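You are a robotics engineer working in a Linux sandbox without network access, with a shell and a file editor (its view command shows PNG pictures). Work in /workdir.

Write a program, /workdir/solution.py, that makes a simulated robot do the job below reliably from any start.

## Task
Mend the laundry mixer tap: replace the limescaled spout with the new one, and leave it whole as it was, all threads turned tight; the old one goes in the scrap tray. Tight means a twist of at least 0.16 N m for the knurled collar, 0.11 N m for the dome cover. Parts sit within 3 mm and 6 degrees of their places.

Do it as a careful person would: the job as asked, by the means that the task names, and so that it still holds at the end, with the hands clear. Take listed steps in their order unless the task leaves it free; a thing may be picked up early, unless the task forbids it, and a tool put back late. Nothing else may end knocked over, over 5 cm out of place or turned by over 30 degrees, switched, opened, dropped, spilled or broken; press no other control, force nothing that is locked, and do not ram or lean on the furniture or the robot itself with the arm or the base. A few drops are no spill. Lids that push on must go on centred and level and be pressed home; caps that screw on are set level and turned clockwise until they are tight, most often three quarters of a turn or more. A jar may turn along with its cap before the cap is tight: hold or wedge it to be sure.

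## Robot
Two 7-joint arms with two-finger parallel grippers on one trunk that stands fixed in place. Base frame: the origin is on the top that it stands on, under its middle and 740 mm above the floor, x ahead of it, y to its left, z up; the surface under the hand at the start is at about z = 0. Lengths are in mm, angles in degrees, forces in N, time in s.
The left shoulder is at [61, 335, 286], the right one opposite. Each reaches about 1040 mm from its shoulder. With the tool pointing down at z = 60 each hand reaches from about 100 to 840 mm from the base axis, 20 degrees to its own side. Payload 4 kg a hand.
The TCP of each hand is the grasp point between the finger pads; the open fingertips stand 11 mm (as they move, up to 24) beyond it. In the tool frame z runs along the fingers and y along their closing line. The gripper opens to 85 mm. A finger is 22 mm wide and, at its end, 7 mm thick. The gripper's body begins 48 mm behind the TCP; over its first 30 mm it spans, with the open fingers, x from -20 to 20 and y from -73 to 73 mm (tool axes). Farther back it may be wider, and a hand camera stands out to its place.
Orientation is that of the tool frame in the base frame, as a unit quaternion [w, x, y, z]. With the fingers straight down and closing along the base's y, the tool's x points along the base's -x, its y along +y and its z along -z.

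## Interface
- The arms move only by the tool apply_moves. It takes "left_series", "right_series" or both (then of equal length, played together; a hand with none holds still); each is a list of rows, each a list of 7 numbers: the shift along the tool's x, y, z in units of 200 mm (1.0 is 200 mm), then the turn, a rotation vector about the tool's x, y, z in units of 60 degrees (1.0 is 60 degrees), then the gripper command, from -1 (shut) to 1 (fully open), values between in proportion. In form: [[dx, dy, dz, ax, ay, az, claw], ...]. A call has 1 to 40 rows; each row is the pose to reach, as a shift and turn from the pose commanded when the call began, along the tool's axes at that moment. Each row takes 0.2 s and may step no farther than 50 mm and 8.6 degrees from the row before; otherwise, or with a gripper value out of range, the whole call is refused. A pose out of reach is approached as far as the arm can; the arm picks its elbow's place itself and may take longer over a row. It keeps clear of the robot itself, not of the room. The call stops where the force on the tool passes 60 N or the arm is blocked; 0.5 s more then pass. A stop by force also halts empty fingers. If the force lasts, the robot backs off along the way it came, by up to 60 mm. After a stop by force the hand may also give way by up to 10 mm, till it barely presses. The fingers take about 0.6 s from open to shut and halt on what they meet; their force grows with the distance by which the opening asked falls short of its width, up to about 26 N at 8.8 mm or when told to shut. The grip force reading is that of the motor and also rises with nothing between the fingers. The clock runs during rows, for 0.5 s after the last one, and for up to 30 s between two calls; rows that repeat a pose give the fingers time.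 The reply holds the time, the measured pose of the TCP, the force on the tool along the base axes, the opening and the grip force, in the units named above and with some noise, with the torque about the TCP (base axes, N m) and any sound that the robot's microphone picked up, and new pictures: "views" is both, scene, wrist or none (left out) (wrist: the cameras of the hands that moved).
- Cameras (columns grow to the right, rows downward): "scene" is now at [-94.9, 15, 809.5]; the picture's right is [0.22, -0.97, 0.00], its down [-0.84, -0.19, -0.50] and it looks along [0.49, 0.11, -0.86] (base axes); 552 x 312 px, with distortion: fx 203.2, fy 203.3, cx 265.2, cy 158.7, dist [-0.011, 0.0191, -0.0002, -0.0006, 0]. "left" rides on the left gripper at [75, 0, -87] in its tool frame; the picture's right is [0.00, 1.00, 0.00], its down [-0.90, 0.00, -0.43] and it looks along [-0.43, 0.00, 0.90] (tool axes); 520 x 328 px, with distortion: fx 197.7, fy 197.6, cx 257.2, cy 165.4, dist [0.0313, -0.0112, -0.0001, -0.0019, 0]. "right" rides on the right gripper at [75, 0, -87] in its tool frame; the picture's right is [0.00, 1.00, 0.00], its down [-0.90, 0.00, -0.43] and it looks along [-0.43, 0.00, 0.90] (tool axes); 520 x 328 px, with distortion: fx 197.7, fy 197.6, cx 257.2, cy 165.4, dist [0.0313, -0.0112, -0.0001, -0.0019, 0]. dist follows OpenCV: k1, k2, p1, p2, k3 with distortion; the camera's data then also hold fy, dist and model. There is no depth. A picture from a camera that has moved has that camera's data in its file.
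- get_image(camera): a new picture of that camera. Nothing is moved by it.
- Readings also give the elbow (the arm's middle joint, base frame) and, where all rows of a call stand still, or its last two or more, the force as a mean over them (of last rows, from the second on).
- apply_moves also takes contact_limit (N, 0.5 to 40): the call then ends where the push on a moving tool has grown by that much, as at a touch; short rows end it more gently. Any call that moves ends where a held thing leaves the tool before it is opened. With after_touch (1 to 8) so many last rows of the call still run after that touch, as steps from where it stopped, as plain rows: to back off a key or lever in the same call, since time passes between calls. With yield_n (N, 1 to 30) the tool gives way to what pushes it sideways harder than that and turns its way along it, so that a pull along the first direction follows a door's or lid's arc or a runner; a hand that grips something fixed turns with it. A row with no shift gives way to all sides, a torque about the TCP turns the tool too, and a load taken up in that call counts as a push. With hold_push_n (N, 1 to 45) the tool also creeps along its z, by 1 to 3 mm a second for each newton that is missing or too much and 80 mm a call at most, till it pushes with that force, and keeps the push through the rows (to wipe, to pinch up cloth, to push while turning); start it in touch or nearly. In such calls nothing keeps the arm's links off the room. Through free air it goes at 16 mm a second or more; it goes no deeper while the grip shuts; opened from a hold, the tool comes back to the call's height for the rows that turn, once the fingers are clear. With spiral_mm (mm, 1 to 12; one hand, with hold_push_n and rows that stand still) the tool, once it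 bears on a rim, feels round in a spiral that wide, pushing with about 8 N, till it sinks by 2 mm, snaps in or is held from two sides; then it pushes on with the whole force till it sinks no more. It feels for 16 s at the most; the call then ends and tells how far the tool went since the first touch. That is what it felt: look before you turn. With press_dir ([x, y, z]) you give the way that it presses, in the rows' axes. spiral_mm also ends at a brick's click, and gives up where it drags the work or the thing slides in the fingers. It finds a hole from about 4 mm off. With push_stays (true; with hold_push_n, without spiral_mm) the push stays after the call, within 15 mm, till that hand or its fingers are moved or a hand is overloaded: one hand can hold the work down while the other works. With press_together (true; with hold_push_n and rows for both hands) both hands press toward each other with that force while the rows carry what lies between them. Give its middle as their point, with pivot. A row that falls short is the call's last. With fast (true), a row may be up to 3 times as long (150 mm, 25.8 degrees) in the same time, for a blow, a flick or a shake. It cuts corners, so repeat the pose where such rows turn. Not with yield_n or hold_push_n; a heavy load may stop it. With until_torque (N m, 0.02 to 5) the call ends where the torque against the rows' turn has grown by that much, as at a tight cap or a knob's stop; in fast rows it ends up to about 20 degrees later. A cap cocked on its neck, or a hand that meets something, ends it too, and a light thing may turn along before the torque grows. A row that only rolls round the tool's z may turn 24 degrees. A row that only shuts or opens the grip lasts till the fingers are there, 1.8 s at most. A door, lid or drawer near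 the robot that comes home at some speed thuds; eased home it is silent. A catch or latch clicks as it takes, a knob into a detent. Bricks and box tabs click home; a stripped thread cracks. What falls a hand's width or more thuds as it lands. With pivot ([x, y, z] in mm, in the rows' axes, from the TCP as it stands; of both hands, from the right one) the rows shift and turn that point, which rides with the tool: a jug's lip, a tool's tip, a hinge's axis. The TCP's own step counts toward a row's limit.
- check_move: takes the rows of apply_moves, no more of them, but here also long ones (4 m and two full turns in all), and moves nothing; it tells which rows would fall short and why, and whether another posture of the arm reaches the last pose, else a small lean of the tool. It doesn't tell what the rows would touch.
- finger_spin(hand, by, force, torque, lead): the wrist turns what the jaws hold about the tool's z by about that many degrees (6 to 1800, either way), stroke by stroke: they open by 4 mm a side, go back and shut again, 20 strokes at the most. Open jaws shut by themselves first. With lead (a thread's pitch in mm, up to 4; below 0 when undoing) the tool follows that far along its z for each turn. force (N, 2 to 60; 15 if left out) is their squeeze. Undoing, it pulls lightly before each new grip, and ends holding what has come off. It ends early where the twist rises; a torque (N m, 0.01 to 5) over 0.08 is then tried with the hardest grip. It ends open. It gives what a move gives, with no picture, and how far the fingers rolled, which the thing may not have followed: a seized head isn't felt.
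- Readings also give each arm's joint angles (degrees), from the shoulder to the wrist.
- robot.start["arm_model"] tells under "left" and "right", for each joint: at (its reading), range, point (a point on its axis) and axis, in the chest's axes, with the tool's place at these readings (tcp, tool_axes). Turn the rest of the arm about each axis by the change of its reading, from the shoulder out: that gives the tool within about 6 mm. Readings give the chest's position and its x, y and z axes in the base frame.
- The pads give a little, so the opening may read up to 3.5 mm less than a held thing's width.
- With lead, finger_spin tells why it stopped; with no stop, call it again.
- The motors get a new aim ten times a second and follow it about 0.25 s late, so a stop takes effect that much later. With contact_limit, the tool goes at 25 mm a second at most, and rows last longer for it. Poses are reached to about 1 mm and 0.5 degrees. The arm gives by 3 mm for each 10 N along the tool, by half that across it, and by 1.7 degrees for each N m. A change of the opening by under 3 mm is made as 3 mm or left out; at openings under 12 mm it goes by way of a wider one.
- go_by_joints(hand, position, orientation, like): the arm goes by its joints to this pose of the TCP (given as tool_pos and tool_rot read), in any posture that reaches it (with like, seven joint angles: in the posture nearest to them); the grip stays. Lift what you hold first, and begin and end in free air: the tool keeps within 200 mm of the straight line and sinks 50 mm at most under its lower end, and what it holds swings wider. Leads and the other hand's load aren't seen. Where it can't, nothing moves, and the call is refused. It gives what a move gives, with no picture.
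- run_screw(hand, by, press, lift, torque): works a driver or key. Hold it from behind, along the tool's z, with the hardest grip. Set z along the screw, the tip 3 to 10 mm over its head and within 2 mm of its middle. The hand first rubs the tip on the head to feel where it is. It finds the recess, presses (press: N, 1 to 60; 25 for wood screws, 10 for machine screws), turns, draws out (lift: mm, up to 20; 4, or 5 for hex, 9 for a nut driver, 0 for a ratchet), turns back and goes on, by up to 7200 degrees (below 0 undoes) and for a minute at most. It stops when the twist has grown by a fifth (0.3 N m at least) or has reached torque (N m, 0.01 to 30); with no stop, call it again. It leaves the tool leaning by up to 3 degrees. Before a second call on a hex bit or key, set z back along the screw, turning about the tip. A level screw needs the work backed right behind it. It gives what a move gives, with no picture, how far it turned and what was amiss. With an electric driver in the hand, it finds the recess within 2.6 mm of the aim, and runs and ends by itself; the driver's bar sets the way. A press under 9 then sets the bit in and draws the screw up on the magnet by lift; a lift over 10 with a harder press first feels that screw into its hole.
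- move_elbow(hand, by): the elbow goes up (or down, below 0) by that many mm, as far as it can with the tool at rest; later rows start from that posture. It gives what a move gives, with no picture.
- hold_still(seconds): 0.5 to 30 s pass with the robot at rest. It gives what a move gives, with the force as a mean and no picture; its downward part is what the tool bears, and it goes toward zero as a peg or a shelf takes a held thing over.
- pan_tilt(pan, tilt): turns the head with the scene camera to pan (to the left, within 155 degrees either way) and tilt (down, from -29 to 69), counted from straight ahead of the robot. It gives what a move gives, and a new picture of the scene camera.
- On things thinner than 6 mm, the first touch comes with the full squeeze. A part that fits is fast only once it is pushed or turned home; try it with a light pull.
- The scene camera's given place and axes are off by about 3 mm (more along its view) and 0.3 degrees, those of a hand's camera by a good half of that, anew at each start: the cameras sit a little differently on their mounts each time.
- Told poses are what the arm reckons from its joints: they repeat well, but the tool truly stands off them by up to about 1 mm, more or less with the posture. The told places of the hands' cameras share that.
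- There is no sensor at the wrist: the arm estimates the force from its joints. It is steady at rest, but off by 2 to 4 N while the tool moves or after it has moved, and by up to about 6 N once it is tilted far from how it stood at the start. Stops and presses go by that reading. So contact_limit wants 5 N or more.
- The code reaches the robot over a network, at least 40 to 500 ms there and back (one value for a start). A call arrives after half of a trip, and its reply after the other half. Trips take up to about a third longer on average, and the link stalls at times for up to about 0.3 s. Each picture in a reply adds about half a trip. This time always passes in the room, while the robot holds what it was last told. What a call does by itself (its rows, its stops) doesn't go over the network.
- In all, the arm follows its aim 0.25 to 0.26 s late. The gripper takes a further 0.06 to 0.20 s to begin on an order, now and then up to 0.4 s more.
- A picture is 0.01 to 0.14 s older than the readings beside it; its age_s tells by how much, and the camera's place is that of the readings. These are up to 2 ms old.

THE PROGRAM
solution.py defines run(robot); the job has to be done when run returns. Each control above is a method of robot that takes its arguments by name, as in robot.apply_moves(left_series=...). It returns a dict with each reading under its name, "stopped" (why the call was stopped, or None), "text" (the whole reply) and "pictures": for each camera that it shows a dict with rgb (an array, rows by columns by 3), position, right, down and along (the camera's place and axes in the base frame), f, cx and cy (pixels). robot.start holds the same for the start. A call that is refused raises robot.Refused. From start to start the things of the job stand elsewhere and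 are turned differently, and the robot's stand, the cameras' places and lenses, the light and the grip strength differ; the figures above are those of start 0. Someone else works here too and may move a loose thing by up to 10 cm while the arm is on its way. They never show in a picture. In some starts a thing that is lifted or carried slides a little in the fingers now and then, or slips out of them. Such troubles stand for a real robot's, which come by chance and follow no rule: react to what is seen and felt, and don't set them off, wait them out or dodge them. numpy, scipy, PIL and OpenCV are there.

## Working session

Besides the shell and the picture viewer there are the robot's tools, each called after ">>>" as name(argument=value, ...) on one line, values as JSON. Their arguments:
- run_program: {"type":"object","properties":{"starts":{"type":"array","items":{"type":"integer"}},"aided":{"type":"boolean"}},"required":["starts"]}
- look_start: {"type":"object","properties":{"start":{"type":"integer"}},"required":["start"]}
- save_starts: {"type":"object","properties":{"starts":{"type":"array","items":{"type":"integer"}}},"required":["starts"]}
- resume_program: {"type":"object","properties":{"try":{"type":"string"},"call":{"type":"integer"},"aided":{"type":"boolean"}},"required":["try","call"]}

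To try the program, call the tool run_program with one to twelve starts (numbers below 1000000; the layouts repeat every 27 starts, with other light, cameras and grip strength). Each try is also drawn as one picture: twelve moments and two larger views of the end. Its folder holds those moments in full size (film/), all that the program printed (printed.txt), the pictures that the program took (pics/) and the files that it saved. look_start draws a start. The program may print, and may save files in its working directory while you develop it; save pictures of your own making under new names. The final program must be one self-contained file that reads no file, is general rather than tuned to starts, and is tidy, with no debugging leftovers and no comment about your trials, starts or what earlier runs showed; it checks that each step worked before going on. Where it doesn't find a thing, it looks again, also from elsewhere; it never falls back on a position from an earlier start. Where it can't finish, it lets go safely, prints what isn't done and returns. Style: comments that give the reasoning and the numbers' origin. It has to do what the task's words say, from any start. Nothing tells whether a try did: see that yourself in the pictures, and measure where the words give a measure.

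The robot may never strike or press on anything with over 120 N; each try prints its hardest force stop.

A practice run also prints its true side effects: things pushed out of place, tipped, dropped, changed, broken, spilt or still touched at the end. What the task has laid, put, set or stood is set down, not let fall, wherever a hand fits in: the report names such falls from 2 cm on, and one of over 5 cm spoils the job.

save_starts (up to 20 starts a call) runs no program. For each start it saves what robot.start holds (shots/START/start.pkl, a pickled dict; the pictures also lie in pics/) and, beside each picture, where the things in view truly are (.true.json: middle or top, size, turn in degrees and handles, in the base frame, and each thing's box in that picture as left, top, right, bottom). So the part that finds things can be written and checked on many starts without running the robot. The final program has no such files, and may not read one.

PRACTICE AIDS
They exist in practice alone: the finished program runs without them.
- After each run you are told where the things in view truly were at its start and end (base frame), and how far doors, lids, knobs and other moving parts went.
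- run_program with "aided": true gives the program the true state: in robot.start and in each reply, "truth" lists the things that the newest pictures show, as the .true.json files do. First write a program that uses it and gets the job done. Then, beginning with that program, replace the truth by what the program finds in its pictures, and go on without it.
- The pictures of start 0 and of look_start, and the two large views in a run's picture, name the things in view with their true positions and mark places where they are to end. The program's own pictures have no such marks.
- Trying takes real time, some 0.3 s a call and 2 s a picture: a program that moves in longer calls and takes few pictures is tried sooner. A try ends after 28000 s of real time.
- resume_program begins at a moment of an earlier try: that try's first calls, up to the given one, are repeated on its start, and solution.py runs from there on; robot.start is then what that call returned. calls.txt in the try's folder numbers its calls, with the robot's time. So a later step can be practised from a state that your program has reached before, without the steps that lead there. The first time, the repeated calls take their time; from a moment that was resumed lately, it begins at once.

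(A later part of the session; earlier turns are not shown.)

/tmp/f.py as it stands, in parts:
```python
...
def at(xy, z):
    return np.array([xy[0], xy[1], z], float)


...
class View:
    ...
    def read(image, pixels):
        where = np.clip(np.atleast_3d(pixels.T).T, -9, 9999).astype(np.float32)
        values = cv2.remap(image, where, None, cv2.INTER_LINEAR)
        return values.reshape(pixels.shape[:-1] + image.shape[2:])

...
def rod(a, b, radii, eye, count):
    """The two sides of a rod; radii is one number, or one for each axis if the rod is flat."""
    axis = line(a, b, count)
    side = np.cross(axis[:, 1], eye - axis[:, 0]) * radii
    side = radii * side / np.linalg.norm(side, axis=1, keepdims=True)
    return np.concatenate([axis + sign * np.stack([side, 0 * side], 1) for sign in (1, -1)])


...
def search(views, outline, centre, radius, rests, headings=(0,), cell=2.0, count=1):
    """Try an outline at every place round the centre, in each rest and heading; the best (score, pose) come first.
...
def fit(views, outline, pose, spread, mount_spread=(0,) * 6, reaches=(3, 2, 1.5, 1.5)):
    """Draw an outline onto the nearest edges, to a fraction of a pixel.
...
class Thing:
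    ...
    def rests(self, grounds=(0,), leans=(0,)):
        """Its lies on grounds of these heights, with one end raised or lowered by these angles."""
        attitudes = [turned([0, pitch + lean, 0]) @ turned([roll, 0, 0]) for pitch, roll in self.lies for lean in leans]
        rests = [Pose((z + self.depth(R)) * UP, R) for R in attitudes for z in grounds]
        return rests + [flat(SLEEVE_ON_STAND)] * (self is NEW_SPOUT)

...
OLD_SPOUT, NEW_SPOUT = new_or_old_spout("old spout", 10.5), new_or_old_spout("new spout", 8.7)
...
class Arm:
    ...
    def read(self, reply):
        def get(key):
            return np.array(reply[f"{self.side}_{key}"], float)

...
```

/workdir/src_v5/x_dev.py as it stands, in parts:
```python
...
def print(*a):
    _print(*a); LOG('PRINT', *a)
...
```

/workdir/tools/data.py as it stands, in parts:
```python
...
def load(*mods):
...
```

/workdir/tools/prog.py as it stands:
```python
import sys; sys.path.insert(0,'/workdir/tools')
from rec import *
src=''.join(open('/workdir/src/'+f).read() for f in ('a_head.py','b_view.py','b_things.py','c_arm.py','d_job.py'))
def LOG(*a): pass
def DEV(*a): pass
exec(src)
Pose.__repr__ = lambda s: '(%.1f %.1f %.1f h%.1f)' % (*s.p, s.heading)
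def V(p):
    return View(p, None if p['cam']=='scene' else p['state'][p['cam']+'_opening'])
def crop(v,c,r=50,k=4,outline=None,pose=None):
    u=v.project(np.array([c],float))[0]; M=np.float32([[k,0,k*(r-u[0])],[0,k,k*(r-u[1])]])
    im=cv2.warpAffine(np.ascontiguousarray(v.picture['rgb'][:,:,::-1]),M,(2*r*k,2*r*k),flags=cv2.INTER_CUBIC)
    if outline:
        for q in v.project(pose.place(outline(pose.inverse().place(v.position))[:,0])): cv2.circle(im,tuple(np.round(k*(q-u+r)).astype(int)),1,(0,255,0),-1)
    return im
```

View /workdir/view/a.png

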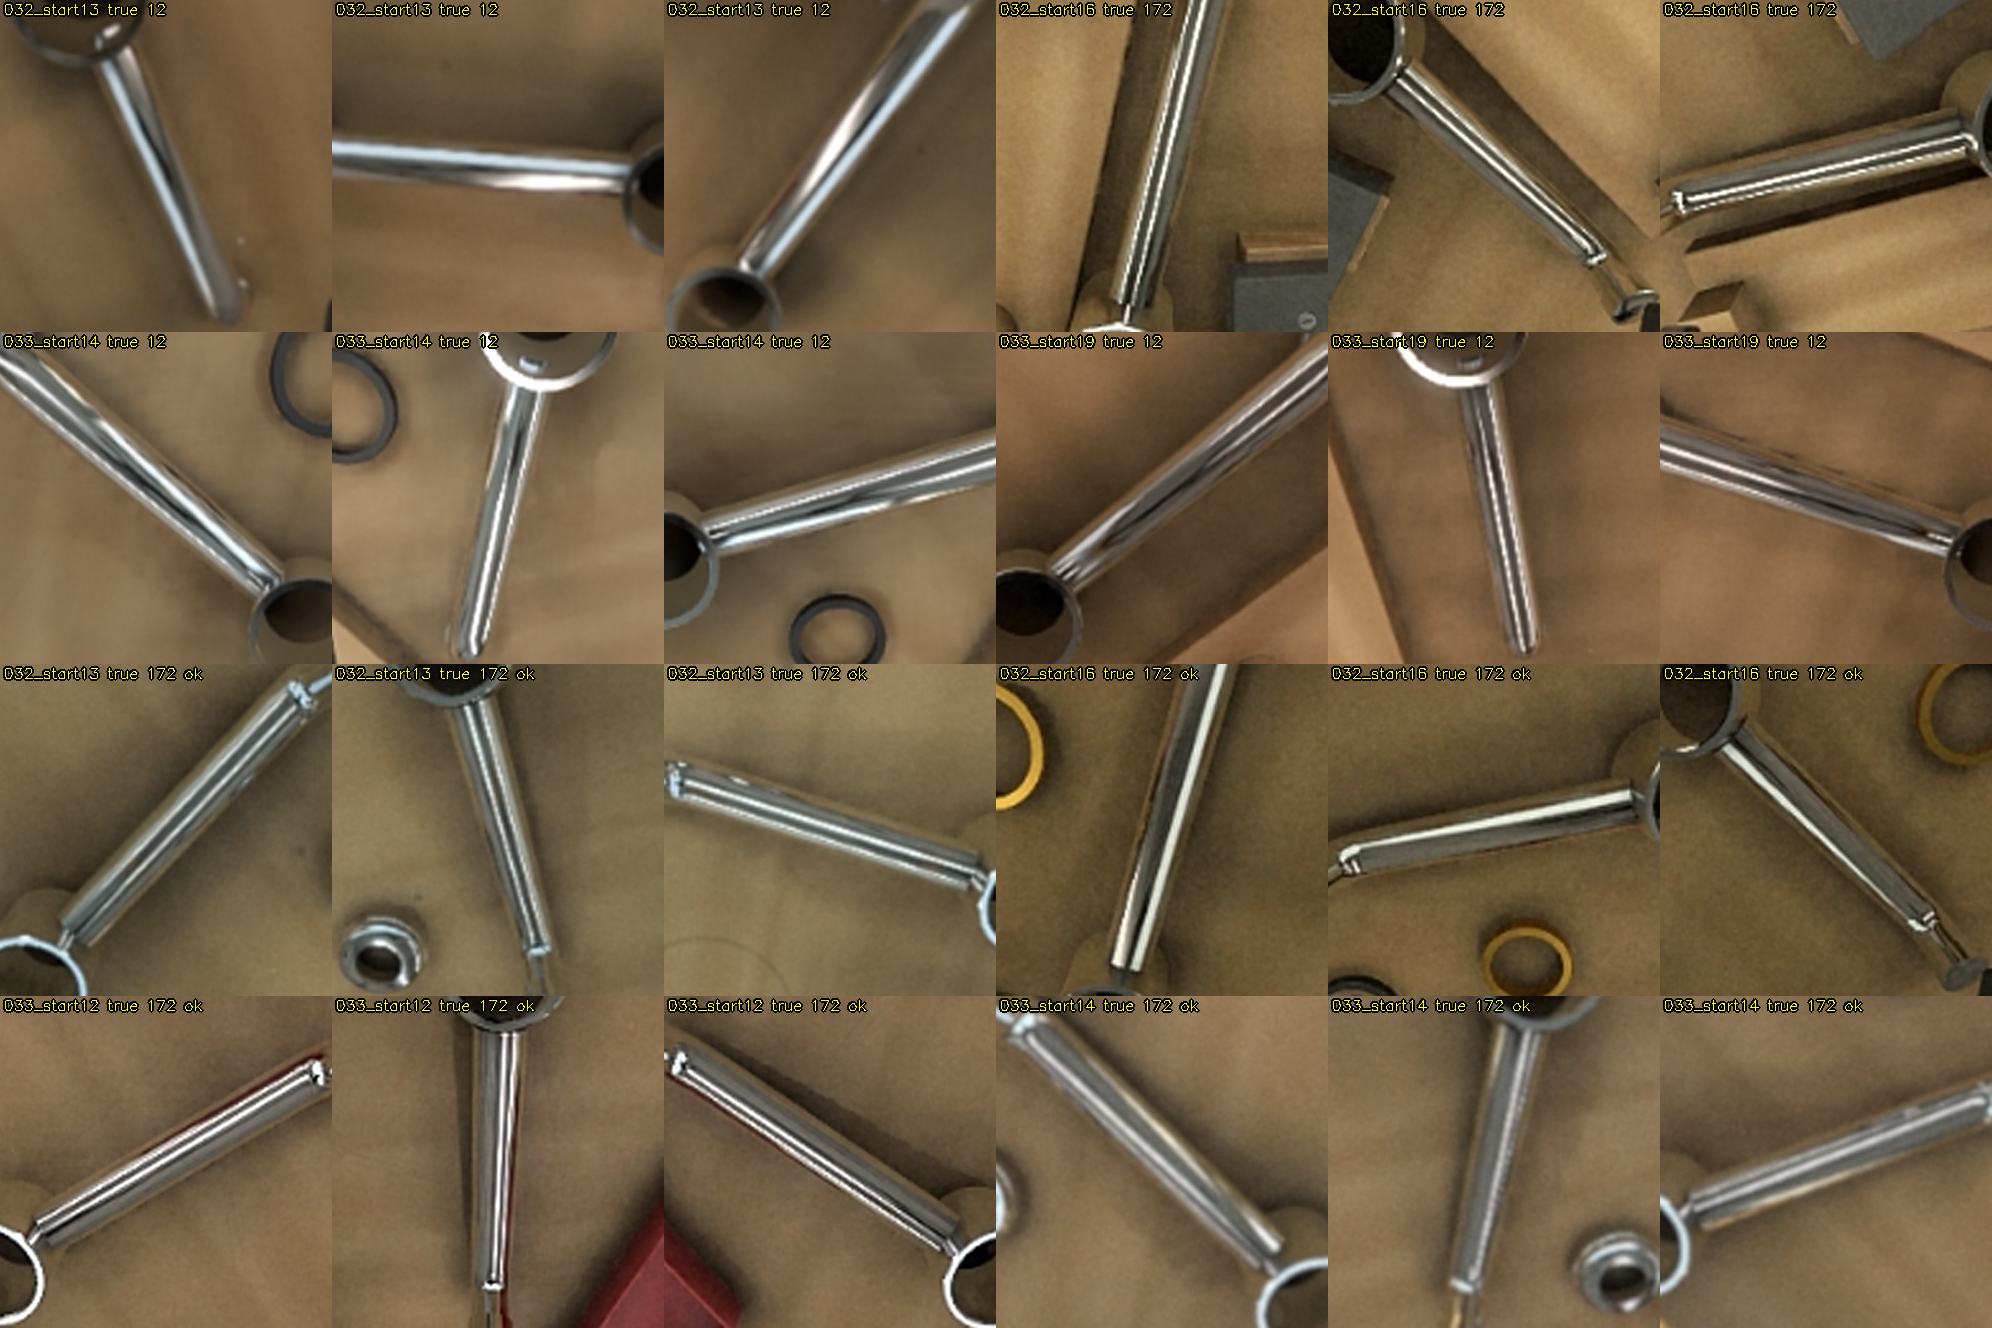

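```bash
cd /workdir && cat > /tmp/c10.py <<'E'
exec(open('/workdir/tools/prog.py').read())
import pickle
cases=pickle.load(open('/tmp/sp.pkl','rb'))
reaches=(5, 4, 3, 2, 1.5, 1.5)
def sup(views,o,pose): return fit(views,o,pose,[1,1,1,0,0,0],reaches=(2,1.5))[1]
def sup0(views,o,pose): return fit(views,o,pose,[.3,.3,.01,0,0,0],reaches=(2,1.5))[1]
cnt={}
for c in cases:
    thing=NEW_SPOUT if c['which']=='new' else OLD_SPOUT
    t=c['truth'].get('new spout' if c['which']=='new' else 'limescaled spout')
    if not t or t['tilt'] not in (12,172): continue
    key=(c['run'],c['which'],t['tilt']); cnt[key]=cnt.get(key,0)+1
    if cnt[key]>2: continue
    views=[V(p) for p in c['ps']]; out=[]
    for rest in (thing.rests()[0],thing.rests()[3]):
        s,pose=search(views,thing.outline,at(c['pose'][:2],0),25,[rest],c['pose'][3]+np.arange(-4,5,2),2.0)[0]
        pose=fit(views,thing.outline,pose,[4,4,0,0,0,4],reaches=reaches)[0]
        r=8.7 if thing is NEW_SPOUT else 10.5
        tube=functools.partial(tube_outline,radius=r)
        far=lambda eye: rod((90,0,48.2),(140,0,63.5),r,eye,20)
        out.append((s,sup(views,sleeve_outline,pose),sup(views,tube,pose),sup0(views,far,pose),fit(views,thing.outline,pose,[4,4,6,0,7,4],reaches=reaches)[0].tilt))
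    a,b=out if t['tilt']==12 else out[::-1]
    print(c['run'][1:],c['which'],t['tilt'],'z%d'%c['ps'][0]['state'][c['ps'][0]['cam']+'_tool_pos'][2],'right',np.round(a,2),'right-wrong',np.round(np.array(a)-b,2)[:4], 'wrongtilt %.0f'%b[4])
E
python /tmp/c10.py | sed 's/  */ /g'
```

```text
32_start12 old 172 z299 right [ 0.84 0.7 0.9 0.9 170.82] right-wrong [0.1 0.09 0.33 0.53] wrongtilt 19
32_start12 old 12 z149 right [ 0.88 0.89 0.91 0.89 11.55] right-wrong [0.1 0.29 0.3 0.42] wrongtilt 163
32_start12 new 12 z149 right [ 0.78 0.69 0.52 0.67 12.67] right-wrong [0.08 0.14 0.07 0.18] wrongtilt 175
32_start13 old 12 z299 right [ 0.79 0.63 0.59 0.58 12.09] right-wrong [ 0.08 0.03 -0.02 -0.06] wrongtilt 162
32_start13 old 12 z149 right [0.77 0.59 0.56 0.41 9.39] right-wrong [0.05 0.04 0.15 0.13] wrongtilt 167
32_start13 new 12 z149 right [ 0.81 0.7 0.42 0.44 12.03] right-wrong [0.05 0.1 0.06 0.01] wrongtilt 172
32_start13 new 172 z149 right [ 0.81 0.57 0.44 0.36 165.25] right-wrong [ 0.06 0.11 -0.09 -0.15] wrongtilt 0
32_start13 new 12 z149 right [ 0.82 0.74 0.57 0.6 10.63] right-wrong [ 0.07 0.12 0.07 -0.01] wrongtilt 174
32_start15 old 12 z149 right [ 0.89 0.75 0.72 0.67 10.43] right-wrong [0.09 0.17 0.15 0.11] wrongtilt 175
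32_start16 old 12 z149 right [ 0.92 0.79 0.94 0.71 11.11] right-wrong [0.12 0.21 0.54 0.49] wrongtilt 165
32_start16 old 12 z149 right [ 0.86 0.76 0.72 0.75 11.36] right-wrong [0.11 0.15 0.15 0.31] wrongtilt 168
32_start16 new 172 z150 right [ 0.82 0.66 0.55 0.55 173.83] right-wrong [0.08 0.2 0.08 0.27] wrongtilt 4
32_start16 new 172 z149 right [ 0.8 0.57 0.55 0.59 171.95] right-wrong [0.11 0.1 0.13 0.14] wrongtilt 12
32_start16 new 12 z299 right [ 0.76 0.7 0.62 0.65 11.11] right-wrong [ 0.06 0.03 -0. 0.08] wrongtilt 165
32_start16 new 12 z300 right [ 0.76 0.7 0.67 0.72 10.33] right-wrong [0.06 0.04 0.05 0.09] wrongtilt 164
32_start17 old 12 z149 right [0.84 0.66 0.69 0.58 9.58] right-wrong [0.13 0.04 0.3 0.18] wrongtilt 163
32_start17 new 12 z149 right [ 0.83 0.75 0.64 0.62 14.12] right-wrong [0.06 0.18 0.2 0.23] wrongtilt 169
32_start18 old 12 z149 right [ 0.89 0.89 0.89 0.88 11.19] right-wrong [0.12 0.23 0.29 0.43] wrongtilt 163
32_start20 old 12 z148 right [ 0.84 0.54 0.57 0.56 12.09] right-wrong [0.07 0.07 0.06 0.12] wrongtilt 166
32_start20 new 12 z149 right [ 0.81 0.79 0.41 0.46 11.42] right-wrong [ 0.05 0.19 -0. 0.01] wrongtilt 169
32_start22 old 12 z149 right [ 0.86 0.77 0.76 0.72 11.26] right-wrong [0.1 0.19 0.17 0.17] wrongtilt 171
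32_start23 old 12 z150 right [ 0.9 0.79 0.94 0.93 11.36] right-wrong [0.08 0.1 0.39 0.61] wrongtilt 165
32_start23 new 12 z149 right [ 0.78 0.56 0.72 0.71 11.04] right-wrong [0.08 0.03 0.21 0.21] wrongtilt 174
33_start11 old 12 z149 right [ 0.88 0.64 0.78 0.71 10.52] right-wrong [0.08 0.09 0.17 0.12] wrongtilt 170
33_start12 old 12 z299 right [ 0.83 0.79 0.88 0.87 11.53] right-wrong [0.06 0.03 0.32 0.57] wrongtilt 162
33_start12 new 172 z149 right [ 0.89 0.86 0.82 0.84 170.81] right-wrong [0.11 0.33 0.2 0.37] wrongtilt 11
33_start12 new 12 z299 right [ 0.76 0.63 0.64 0.64 11.02] right-wrong [ 0.04 -0.02 0.12 0.15] wrongtilt 163
33_start14 old 12 z149 right [ 0.82 0.58 0.6 0.59 12.15] right-wrong [0.07 0.07 0.2 0.18] wrongtilt 173
33_start14 new 12 z149 right [ 0.76 0.57 0.43 0.43 13.44] right-wrong [ 0.02 0.01 -0.04 -0. ] wrongtilt 175
33_start14 new 172 z149 right [ 0.86 0.67 0.74 0.71 169.24] right-wrong [0.04 0.03 0.2 0.23] wrongtilt 8
33_start14 new 12 z149 right [ 0.79 0.58 0.39 0.43 15.23] right-wrong [ 0.04 0.06 -0.12 -0.03] wrongtilt 175
33_start14 new 172 z149 right [ 0.87 0.72 0.75 0.71 166.64] right-wrong [0.06 0.06 0.25 0.26] wrongtilt 8
33_start15 new 12 z149 right [ 0.84 0.8 0.85 0.79 10.37] right-wrong [0.08 0.22 0.3 0.14] wrongtilt 176
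33_start17 old 12 z150 right [0.86 0.62 0.64 0.71 9.35] right-wrong [0.11 0. 0.09 0.25] wrongtilt 165
33_start17 new 12 z149 right [ 0.81 0.76 0.51 0.67 14.62] right-wrong [ 0.04 0.13 -0.01 0.11] wrongtilt 169
33_start19 old 12 z148 right [ 0.9 0.77 0.85 0.84 10.92] right-wrong [0.13 0.23 0.34 0.47] wrongtilt 162
33_start19 new 12 z149 right [ 0.76 0.55 0.46 0.46 11.36] right-wrong [ 0.02 -0. -0.08 -0.1 ] wrongtilt 177
33_start19 new 172 z149 right [ 0.88 0.78 0.76 0.74 169.74] right-wrong [0.12 0.2 0.14 0.22] wrongtilt 11
33_start19 new 12 z148 right [ 0.76 0.51 0.45 0.44 11.14] right-wrong [ 0.02 -0.02 -0.12 -0.22] wrongtilt 177
33_start19 new 172 z149 right [ 0.88 0.79 0.72 0.78 169.78] right-wrong [0.12 0.22 0.14 0.22] wrongtilt 11
33_start22 old 12 z300 right [ 0.81 0.69 0.75 0.74 12.37] right-wrong [0.06 0.06 0.1 0.09] wrongtilt 170
33_start22 old 12 z299 right [ 0.8 0.7 0.75 0.75 11.71] right-wrong [0.04 0.06 0.1 0.12] wrongtilt 163
```

```bash
cd /workdir && ls && wc -l src/*.py
```

```text
exp1.py
mk
pics
runs
shots
solution.py
src
src_v1
src_v2
src_v3
src_v4
src_v5
start0
tools
view
  161 src/a_head.py
  240 src/b_things.py
  212 src/b_view.py
  209 src/c_arm.py
  751 src/d_job.py
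   19 src/x_check.py
   31 src/x_dev.py
   29 src/x_drop.py
   43 src/x_drops.py
  142 src/x_stubjob.py
   21 src/x_torque.py
   60 src/x_truth.py
   35 src/z_rec.py
 1953 total
```

```bash
cd /workdir && cat src/a_head.py src/b_view.py
```

```text
"""Mend the laundry mixer tap.

The tap is a stack on one upright axis: from the top a snap-on handle, a screwed dome cover, a
screwed collar, a loose glide ring and the spout's sleeve. The program takes the four small parts
off and lays them on free spots, puts the old spout in the tray, slides the new one on, and builds
the stack up again. Things are found by matching their outlines to edges in the pictures; heights
and tightness are felt. Whatever slips out of the fingers is sought, set upright and taken again.

Lengths are in mm, angles in degrees, forces in N. The table top is z = 0. Sizes of the tap and its
parts are measured on the things themselves; those of the robot come from its description.
"""
import contextlib
import functools
import itertools
from dataclasses import dataclass

import cv2
import numpy as np
from scipy.spatial.transform import Rotation

UP = np.array([0.0, 0.0, 1.0])
CAMERA_OFFSET = 75.0    # of a hand's camera, along the tool's x
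WRIST = 310.0           # from the TCP back to the wrist joint, by the arm's model
PLATE_TOP = 50.0        # the tap stands in the middle of a plate of 150 x 210
SLEEVE = 52.0           # length of a spout's sleeve
SLEEVE_ON_TAP = 78.5    # height of a seated spout's lower rim
SLEEVE_ON_STAND = 20.0
STEM_TOP = 189.0        # the square stem is the top of the bare tap
TRAY_FLOOR = 4.0        # the tray is 270 x 160 with walls 28 high
PITCH = 1.3             # of both threads
CLEAR_Z = 250.0         # a TCP this high has its fingertips above the handle, which ends at 210
LOOK_Z = 300.0          # and this high above the standing leaflet, which ends at 265
SPOUT_Z = 260.0         # a spout carried this high has its sleeve 20 above the stem
PLAY = 22.0             # by how much the jaws stand wider than what they come down round
SLIDE = 9.0             # how far a thing may have slid in the fingers and still count as seated


class Trouble(Exception):
    """A step did not work."""


class Lost(Trouble):
    """A thing is no longer where it was, and has to be sought round the given place."""

    def __init__(self, text, near):
        super().__init__(text)
        self.near = near


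# ---------------------------------------------------------------- geometry

def wrap(angle):
    return (angle + 180.0) % 360.0 - 180.0


def along(heading):
    a = np.radians(heading)
    return np.array([np.cos(a), np.sin(a), 0.0])


def heading_of(v):
    return float(np.degrees(np.arctan2(v[1], v[0])))


def at(xy, z):
    return np.array([xy[0], xy[1], z], float)


def apart(a, b):
    """Distance as seen from above."""
    return np.linalg.norm((a - b)[..., :2], axis=-1)


def best(options):
    """The option whose first item, its merit, is highest."""
    return max(options, key=lambda option: option[0])


def turned(rotvec):
    return Rotation.from_rotvec(rotvec, degrees=True).as_matrix()


def rotvec_of(R):
    return Rotation.from_matrix(R).as_rotvec(degrees=True)


def tip_length(opening):
    """How far the fingertips stand beyond the TCP: they swing on links of 57 mm, from 11 when open to 24."""
    return np.sqrt(57.15 ** 2 - (opening / 2 - 5.3) ** 2) - 32.2


@dataclass
class Pose:
    p: np.ndarray
    R: np.ndarray

    @staticmethod
    def level(p, heading=0.0):
        return Pose(np.asarray(p, float), turned(heading * UP))

    def __matmul__(self, other):
        return Pose(self.p + self.R @ other.p, self.R @ other.R)

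    def inverse(self):
        return Pose(-self.R.T @ self.p, self.R.T)

    def place(self, points):
        return self.p + np.asarray(points, float) @ self.R.T

    def raised_to(self, z):
        return Pose(at(self.p, z), self.R)

    def shifted(self, by):
        return Pose(self.p + by, self.R)

    def spun(self, angle):
        """Turned on the spot about the vertical."""
        return Pose(self.p, turned(angle * UP) @ self.R)

    @property
    def heading(self):
        return heading_of(self.R[:, 0])

    @property
    def tilt(self):
        return float(np.degrees(np.arccos(np.clip(self.R[2, 2], -1, 1))))

    @property
    def rest(self):
        """Height and attitude alone, without place and heading."""
        return Pose(self.p * UP, self.spun(-self.heading).R)


def flat(z):
    return Pose.level(z * UP)


def tool_axes(heading, lean=(0, 0, 0)):
    """The tool pointing down with its camera toward the heading, then leaned by a rotation vector."""
    x = along(heading)
    return np.column_stack([x, np.cross(-UP, x), -UP]) @ turned(lean)


def heading_and_lean(R):
    """The inverse of tool_axes."""
    axis = np.cross(-UP, R[:, 2])
    size = np.linalg.norm(axis)
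    lean = axis / max(size, 1e-9) * np.degrees(np.arctan2(size, -R[2, 2]))
    upright = turned(-lean) @ R
    return heading_of(upright[:, 0]), upright.T @ lean


def hand(p, heading, lean=(0, 0, 0)):
    return Pose(np.asarray(p, float), tool_axes(heading, lean))


def camera_over(p, z, heading):
    """The tool pose that has the camera straight above p, where a wrong height does not shift what it sees."""
    return hand(at(p, z) - CAMERA_OFFSET * along(heading), heading)


# ---------------------------------------------------------------- pictures

# Brightness, red over green and green over blue. On logarithms the last two hardly change in a shadow.
CHANNELS = np.float32([[1 / 3, 1.5, 0], [1 / 3, -1.5, 1.5], [1 / 3, 0, -1.5]])


class View:
    """A picture with its camera. The mount corrects the camera's told place: a shift and a turn in its own axes."""

    def __init__(self, picture, opening=None, mount=(0.0,) * 6):
        self.picture, self.mount = picture, np.asarray(mount)
        self.axes = np.array([picture["right"], picture["down"], picture["along"]], float)
        self.position = np.array(picture["position"], float)
        self.rgb = cv2.GaussianBlur(np.asarray(picture["rgb"], np.float32), (0, 0), 0.7)
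        self.plain = (self.rgb + 15) @ CHANNELS     # 15 grey levels keep the grain of dark areas from counting
        self.colour = np.log(self.rgb + 15) @ CHANNELS
        self.clear = np.zeros(self.rgb.shape[:2], np.float32)
        self.clear[3:-3, 3:-3] = 1
        if opening is not None:     # a hand's camera has the fingers and the palm in the lower half of its picture
            rows, columns = np.indices(self.clear.shape)
            beside = abs(columns - picture["cx"]) > 0.75 * opening - 2
            self.clear[(rows > picture["cy"] + 18) & beside | (rows > picture["cy"] + 115)] = 0

    def project(self, points, mount=None):
        """Array indices (column, row) of points; the told centre counts from a pixel's corner, hence the 0.5."""
        mount = self.mount if mount is None else mount
        local = ((points - self.position) @ self.axes.T - mount[:3]) @ turned(mount[3:])
        x, y = np.moveaxis(local[..., :2] / np.maximum(local[..., 2:], 1.0), -1, 0)
        pic = self.picture
        k1, k2, p1, p2, k3 = pic.get("dist", np.zeros(5))
        r2 = np.minimum(x * x + y * y, 3.0)     # beyond the picture's corners the polynomial would fold back
        radial = 1 + r2 * (k1 + r2 * (k2 + r2 * k3))
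        u = x * radial + 2 * p1 * x * y + p2 * (r2 + 2 * x * x)
        v = y * radial + 2 * p2 * x * y + p1 * (r2 + 2 * y * y)
        return np.stack([u * pic["f"] + pic["cx"], v * pic.get("fy", pic["f"]) + pic["cy"]], -1) - 0.5

    @staticmethod
    def read(image, pixels):
        where = np.clip(np.atleast_3d(pixels.T).T, -9, 9999).astype(np.float32)
        values = cv2.remap(image, where, None, cv2.INTER_LINEAR)
        return values.reshape(pixels.shape[:-1] + image.shape[2:])

    def sees(self, pixels):
        return self.read(self.clear, pixels) > 0.99


class Chart:
    """A level square grid on which pictures are laid, so that shapes at its height have their true size."""

    def __init__(self, centre, radius, cell):
        self.cell, self.half = cell, int(radius / cell)
        steps = cell * np.arange(-self.half, self.half + 1)
        self.points = at(centre, 0) + np.stack(np.meshgrid(steps, steps, [0.0], indexing="ij"), -1)[:, :, 0]

    def lay(self, view, image, z):
        pixels = view.project(self.points + z * UP)
        return view.read(image, pixels), view.sees(pixels)

    def blend(self, views, image_of, z):
        laid = [self.lay(view, image_of(view), z) for view in views]
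        return sum(values * seen for values, seen in laid) / np.maximum(sum(seen for _, seen in laid), 1)

    def edges(self, views, z):
        """Edges as complex numbers of twice their direction, so that light on dark counts like dark on light.

        A step of 5 % a cell counts half and no step more than 1: chrome's highlights must not outweigh its rim.
        """
        total, count = 0j, 0
        for view in views:
            colour, seen = self.lay(view, view.colour, z)
            dx, dy = (cv2.Sobel(colour, cv2.CV_32F, *order) / 8 for order in ((0, 1), (1, 0)))
            slope = dx + 1j * dy
            seen = cv2.erode(seen.astype(np.uint8), np.ones((3, 3)))
            total = total + seen * (slope ** 2).sum(-1) / ((abs(slope) ** 2).sum(-1) + 0.05 ** 2)
            count = count + seen
        return (total / np.maximum(count, 1)).astype(np.complex64)

    def peaks(self, scores, headings, count):
        """The best places, at least 20 mm apart, in one chart of scores for each heading."""
        top, which = scores.max(0), scores.argmax(0)
        for _ in range(count):
            index = np.unravel_index(top.argmax(), top.shape)
            yield float(top[index]), Pose.level(self.points[index], headings[which[index]])
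            top = np.where(apart(self.points, self.points[index]) < 20, -1.0, top)

    def box_means(self, values, length, width, heading):
        reach = int(np.hypot(length, width) / 2 / self.cell) + 1
        x, y = self.cell * (np.indices((2 * reach + 1,) * 2) - reach)
        c, s, _ = along(heading)
        inside = np.minimum(length / 2 - abs(c * x + s * y), width / 2 - abs(c * y - s * x))
        box = np.clip(inside / self.cell + 0.5, 0, 1)
        return cv2.filter2D(values.astype(np.float32), -1, box / box.sum(), borderType=cv2.BORDER_CONSTANT)


# An outline is a function of the eye's place in a thing's own frame. It gives the edges that show
# from there as an array of samples, each a point and the edge's direction at it.

def rim(radius, z, count=40):
    outward = np.array([along(a) for a in np.arange(count) * 360 / count])
    return np.stack([radius * outward + z * UP, np.cross(UP, outward)], 1)


def facing(samples, eye):
    """Which samples of a rim lie on the side of its wall that is turned to the eye."""
    points = samples[:, 0, :2]
    return points @ eye[:2] > (points ** 2).sum(1)


def line(a, b, count):
    a, b = np.array(a, float), np.array(b, float)
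    points = a + np.outer((np.arange(count) + 0.5) / count, b - a)
    return np.stack([points, np.tile((b - a) / np.linalg.norm(b - a), (count, 1))], 1)


def oblong(half_x, half_y, z, count, trim=0):
    corners = [(half_x * x, half_y * y, z) for x, y in ((1, 1), (-1, 1), (-1, -1), (1, -1))]
    return np.concatenate([line(corners[k - 1], corners[k], count)[trim:count - trim] for k in range(4)])


def rod(a, b, radii, eye, count):
    """The two sides of a rod; radii is one number, or one for each axis if the rod is flat."""
    axis = line(a, b, count)
    side = np.cross(axis[:, 1], eye - axis[:, 0]) * radii
    side = radii * side / np.linalg.norm(side, axis=1, keepdims=True)
    return np.concatenate([axis + sign * np.stack([side, 0 * side], 1) for sign in (1, -1)])


def band(outer, inner, height, eye):
    """A matt ring from above: where a wall shows, the edge against the ground is at its foot."""
    outside, inside = rim(outer, height), rim(inner, height)
    outside[facing(outside, eye), 0, 2] = 0
    inside[~facing(inside, eye), 0, 2] = 0
    return np.concatenate([outside, inside])


def drum(radius, height, eye):
    """A cylinder from its side."""
    rims = np.concatenate([rim(radius, 0), rim(radius, height)])
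    return np.concatenate([rims[facing(rims, eye)], rod((0, 0, 0), (0, 0, height), radius, eye, int(height / 5))])


def search(views, outline, centre, radius, rests, headings=(0,), cell=2.0, count=1):
    """Try an outline at every place round the centre, in each rest and heading; the best (score, pose) come first.

    Each sample reads the edges on a chart at its own height, so views from different places only
    agree on a pose whose height is right. A score of 1 means a clear edge at every sample.
    """
    shapes = [outline(rest.inverse().place(1e4 * UP)) @ rest.R.T + [rest.p, 0 * UP] for rest in rests]
    extent = max(apart(samples[:, 0], 0).max() for samples in shapes)
    chart, inner = Chart(centre, radius + extent + 2 * cell, cell), Chart(centre, radius, cell)
    edges_at = functools.cache(lambda z: chart.edges(views, z))
    size, found = 2 * inner.half + 1, []
    for rest, samples in zip(rests, shapes):
        scores = np.zeros((len(headings), size, size), np.float32)
        for score, heading in zip(scores, headings):
            points, tangents = np.moveaxis(samples @ turned(heading * UP).T, 1, 0)
            corners = np.round(points[:, :2] / cell).astype(int) + chart.half - inner.half
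            levels = 2 * cell * np.round(points[:, 2] / (2 * cell))
            weights = -(tangents[:, 0] - 1j * tangents[:, 1]) ** 2
            for (i, j), z, weight in zip(corners, levels, (weights / abs(weights).sum()).astype(np.complex64)):
                score += (edges_at(z)[i:i + size, j:j + size] * weight).real
        found += [(score, pose @ rest) for score, pose in inner.peaks(scores, headings, count)]
    return sorted(found, key=lambda option: -option[0])


def fit(views, outline, pose, spread, mount_spread=(0,) * 6, reaches=(3, 2, 1.5, 1.5)):
    """Draw an outline onto the nearest edges, to a fraction of a pixel.

    The spreads tell how far the pose (shift and turn, base axes) and the camera's mount may be off;
    0 holds a value. In each round the edges are sought within one of the reaches (pixels). Gives the
    pose, its support (the share of samples that end on an edge) and the change of the mount.
    """
    sigma = np.r_[spread, mount_spread].astype(float)
    free = np.flatnonzero(sigma)

    def posed(x):
        return Pose(pose.p + x[:3], turned(x[3:6]) @ pose.R)

    def pixels(view, x, points):
        return view.project(posed(x).place(points), view.mount + x[6:])

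    x = np.zeros(12)
    for reach in reaches:
        rows, misses, strengths = [], [], []
        for view in views:
            points, tangents = np.moveaxis(outline(posed(x).inverse().place(view.position)), 1, 0)
            here = pixels(view, x, points)
            normal = (pixels(view, x, points + tangents) - here) @ [[0, 1], [-1, 0]]
            normal /= np.maximum(np.linalg.norm(normal, axis=1, keepdims=True), 1e-9)
            offsets = np.arange(-reach, reach + 0.01, 0.125)
            probes = here[:, None] + offsets[:, None] * normal[:, None]
            half = 0.6 * normal[:, None]
            before, after = view.read(view.plain, probes - half), view.read(view.plain, probes + half)
            step = np.linalg.norm(after - before, axis=-1) / np.maximum(after[..., :1].mean(1), 15)
            peak = (step * np.exp(-0.5 * (offsets / (1.5 * reach)) ** 2)).argmax(1)
            strength = step[np.arange(len(peak)), peak] * (abs(offsets[peak]) < reach)
            slopes = [((pixels(view, x + 0.1 * np.eye(12)[k], points) - here) * normal).sum(1) / 0.1 for k in free]
            seen = view.sees(here)
            rows.append(np.transpose(slopes)[seen])
            misses.append(offsets[peak][seen])
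            strengths.append(strength[seen])
        J, miss, strength = map(np.concatenate, (rows, misses, strengths))
        trust = strength ** 2 / (strength ** 2 + 0.08 ** 2)     # wood grain makes steps of well under 8 %
        prior, change = 1 / sigma[free] ** 2, np.zeros(len(free))
        for _ in range(5):      # least squares in which samples that caught a foreign edge lose their weight
            weight = trust / (1 + ((miss - J @ change) / (0.4 * reach)) ** 2)
            change = np.linalg.solve((J.T * weight) @ J + np.diag(prior), (J.T * weight) @ miss - prior * x[free])
        x[free] += change
    support = (trust * (abs(miss - J @ change) < 1.0)).sum() / max(len(miss), 20)
    return posed(x), float(support), x[6:]
```

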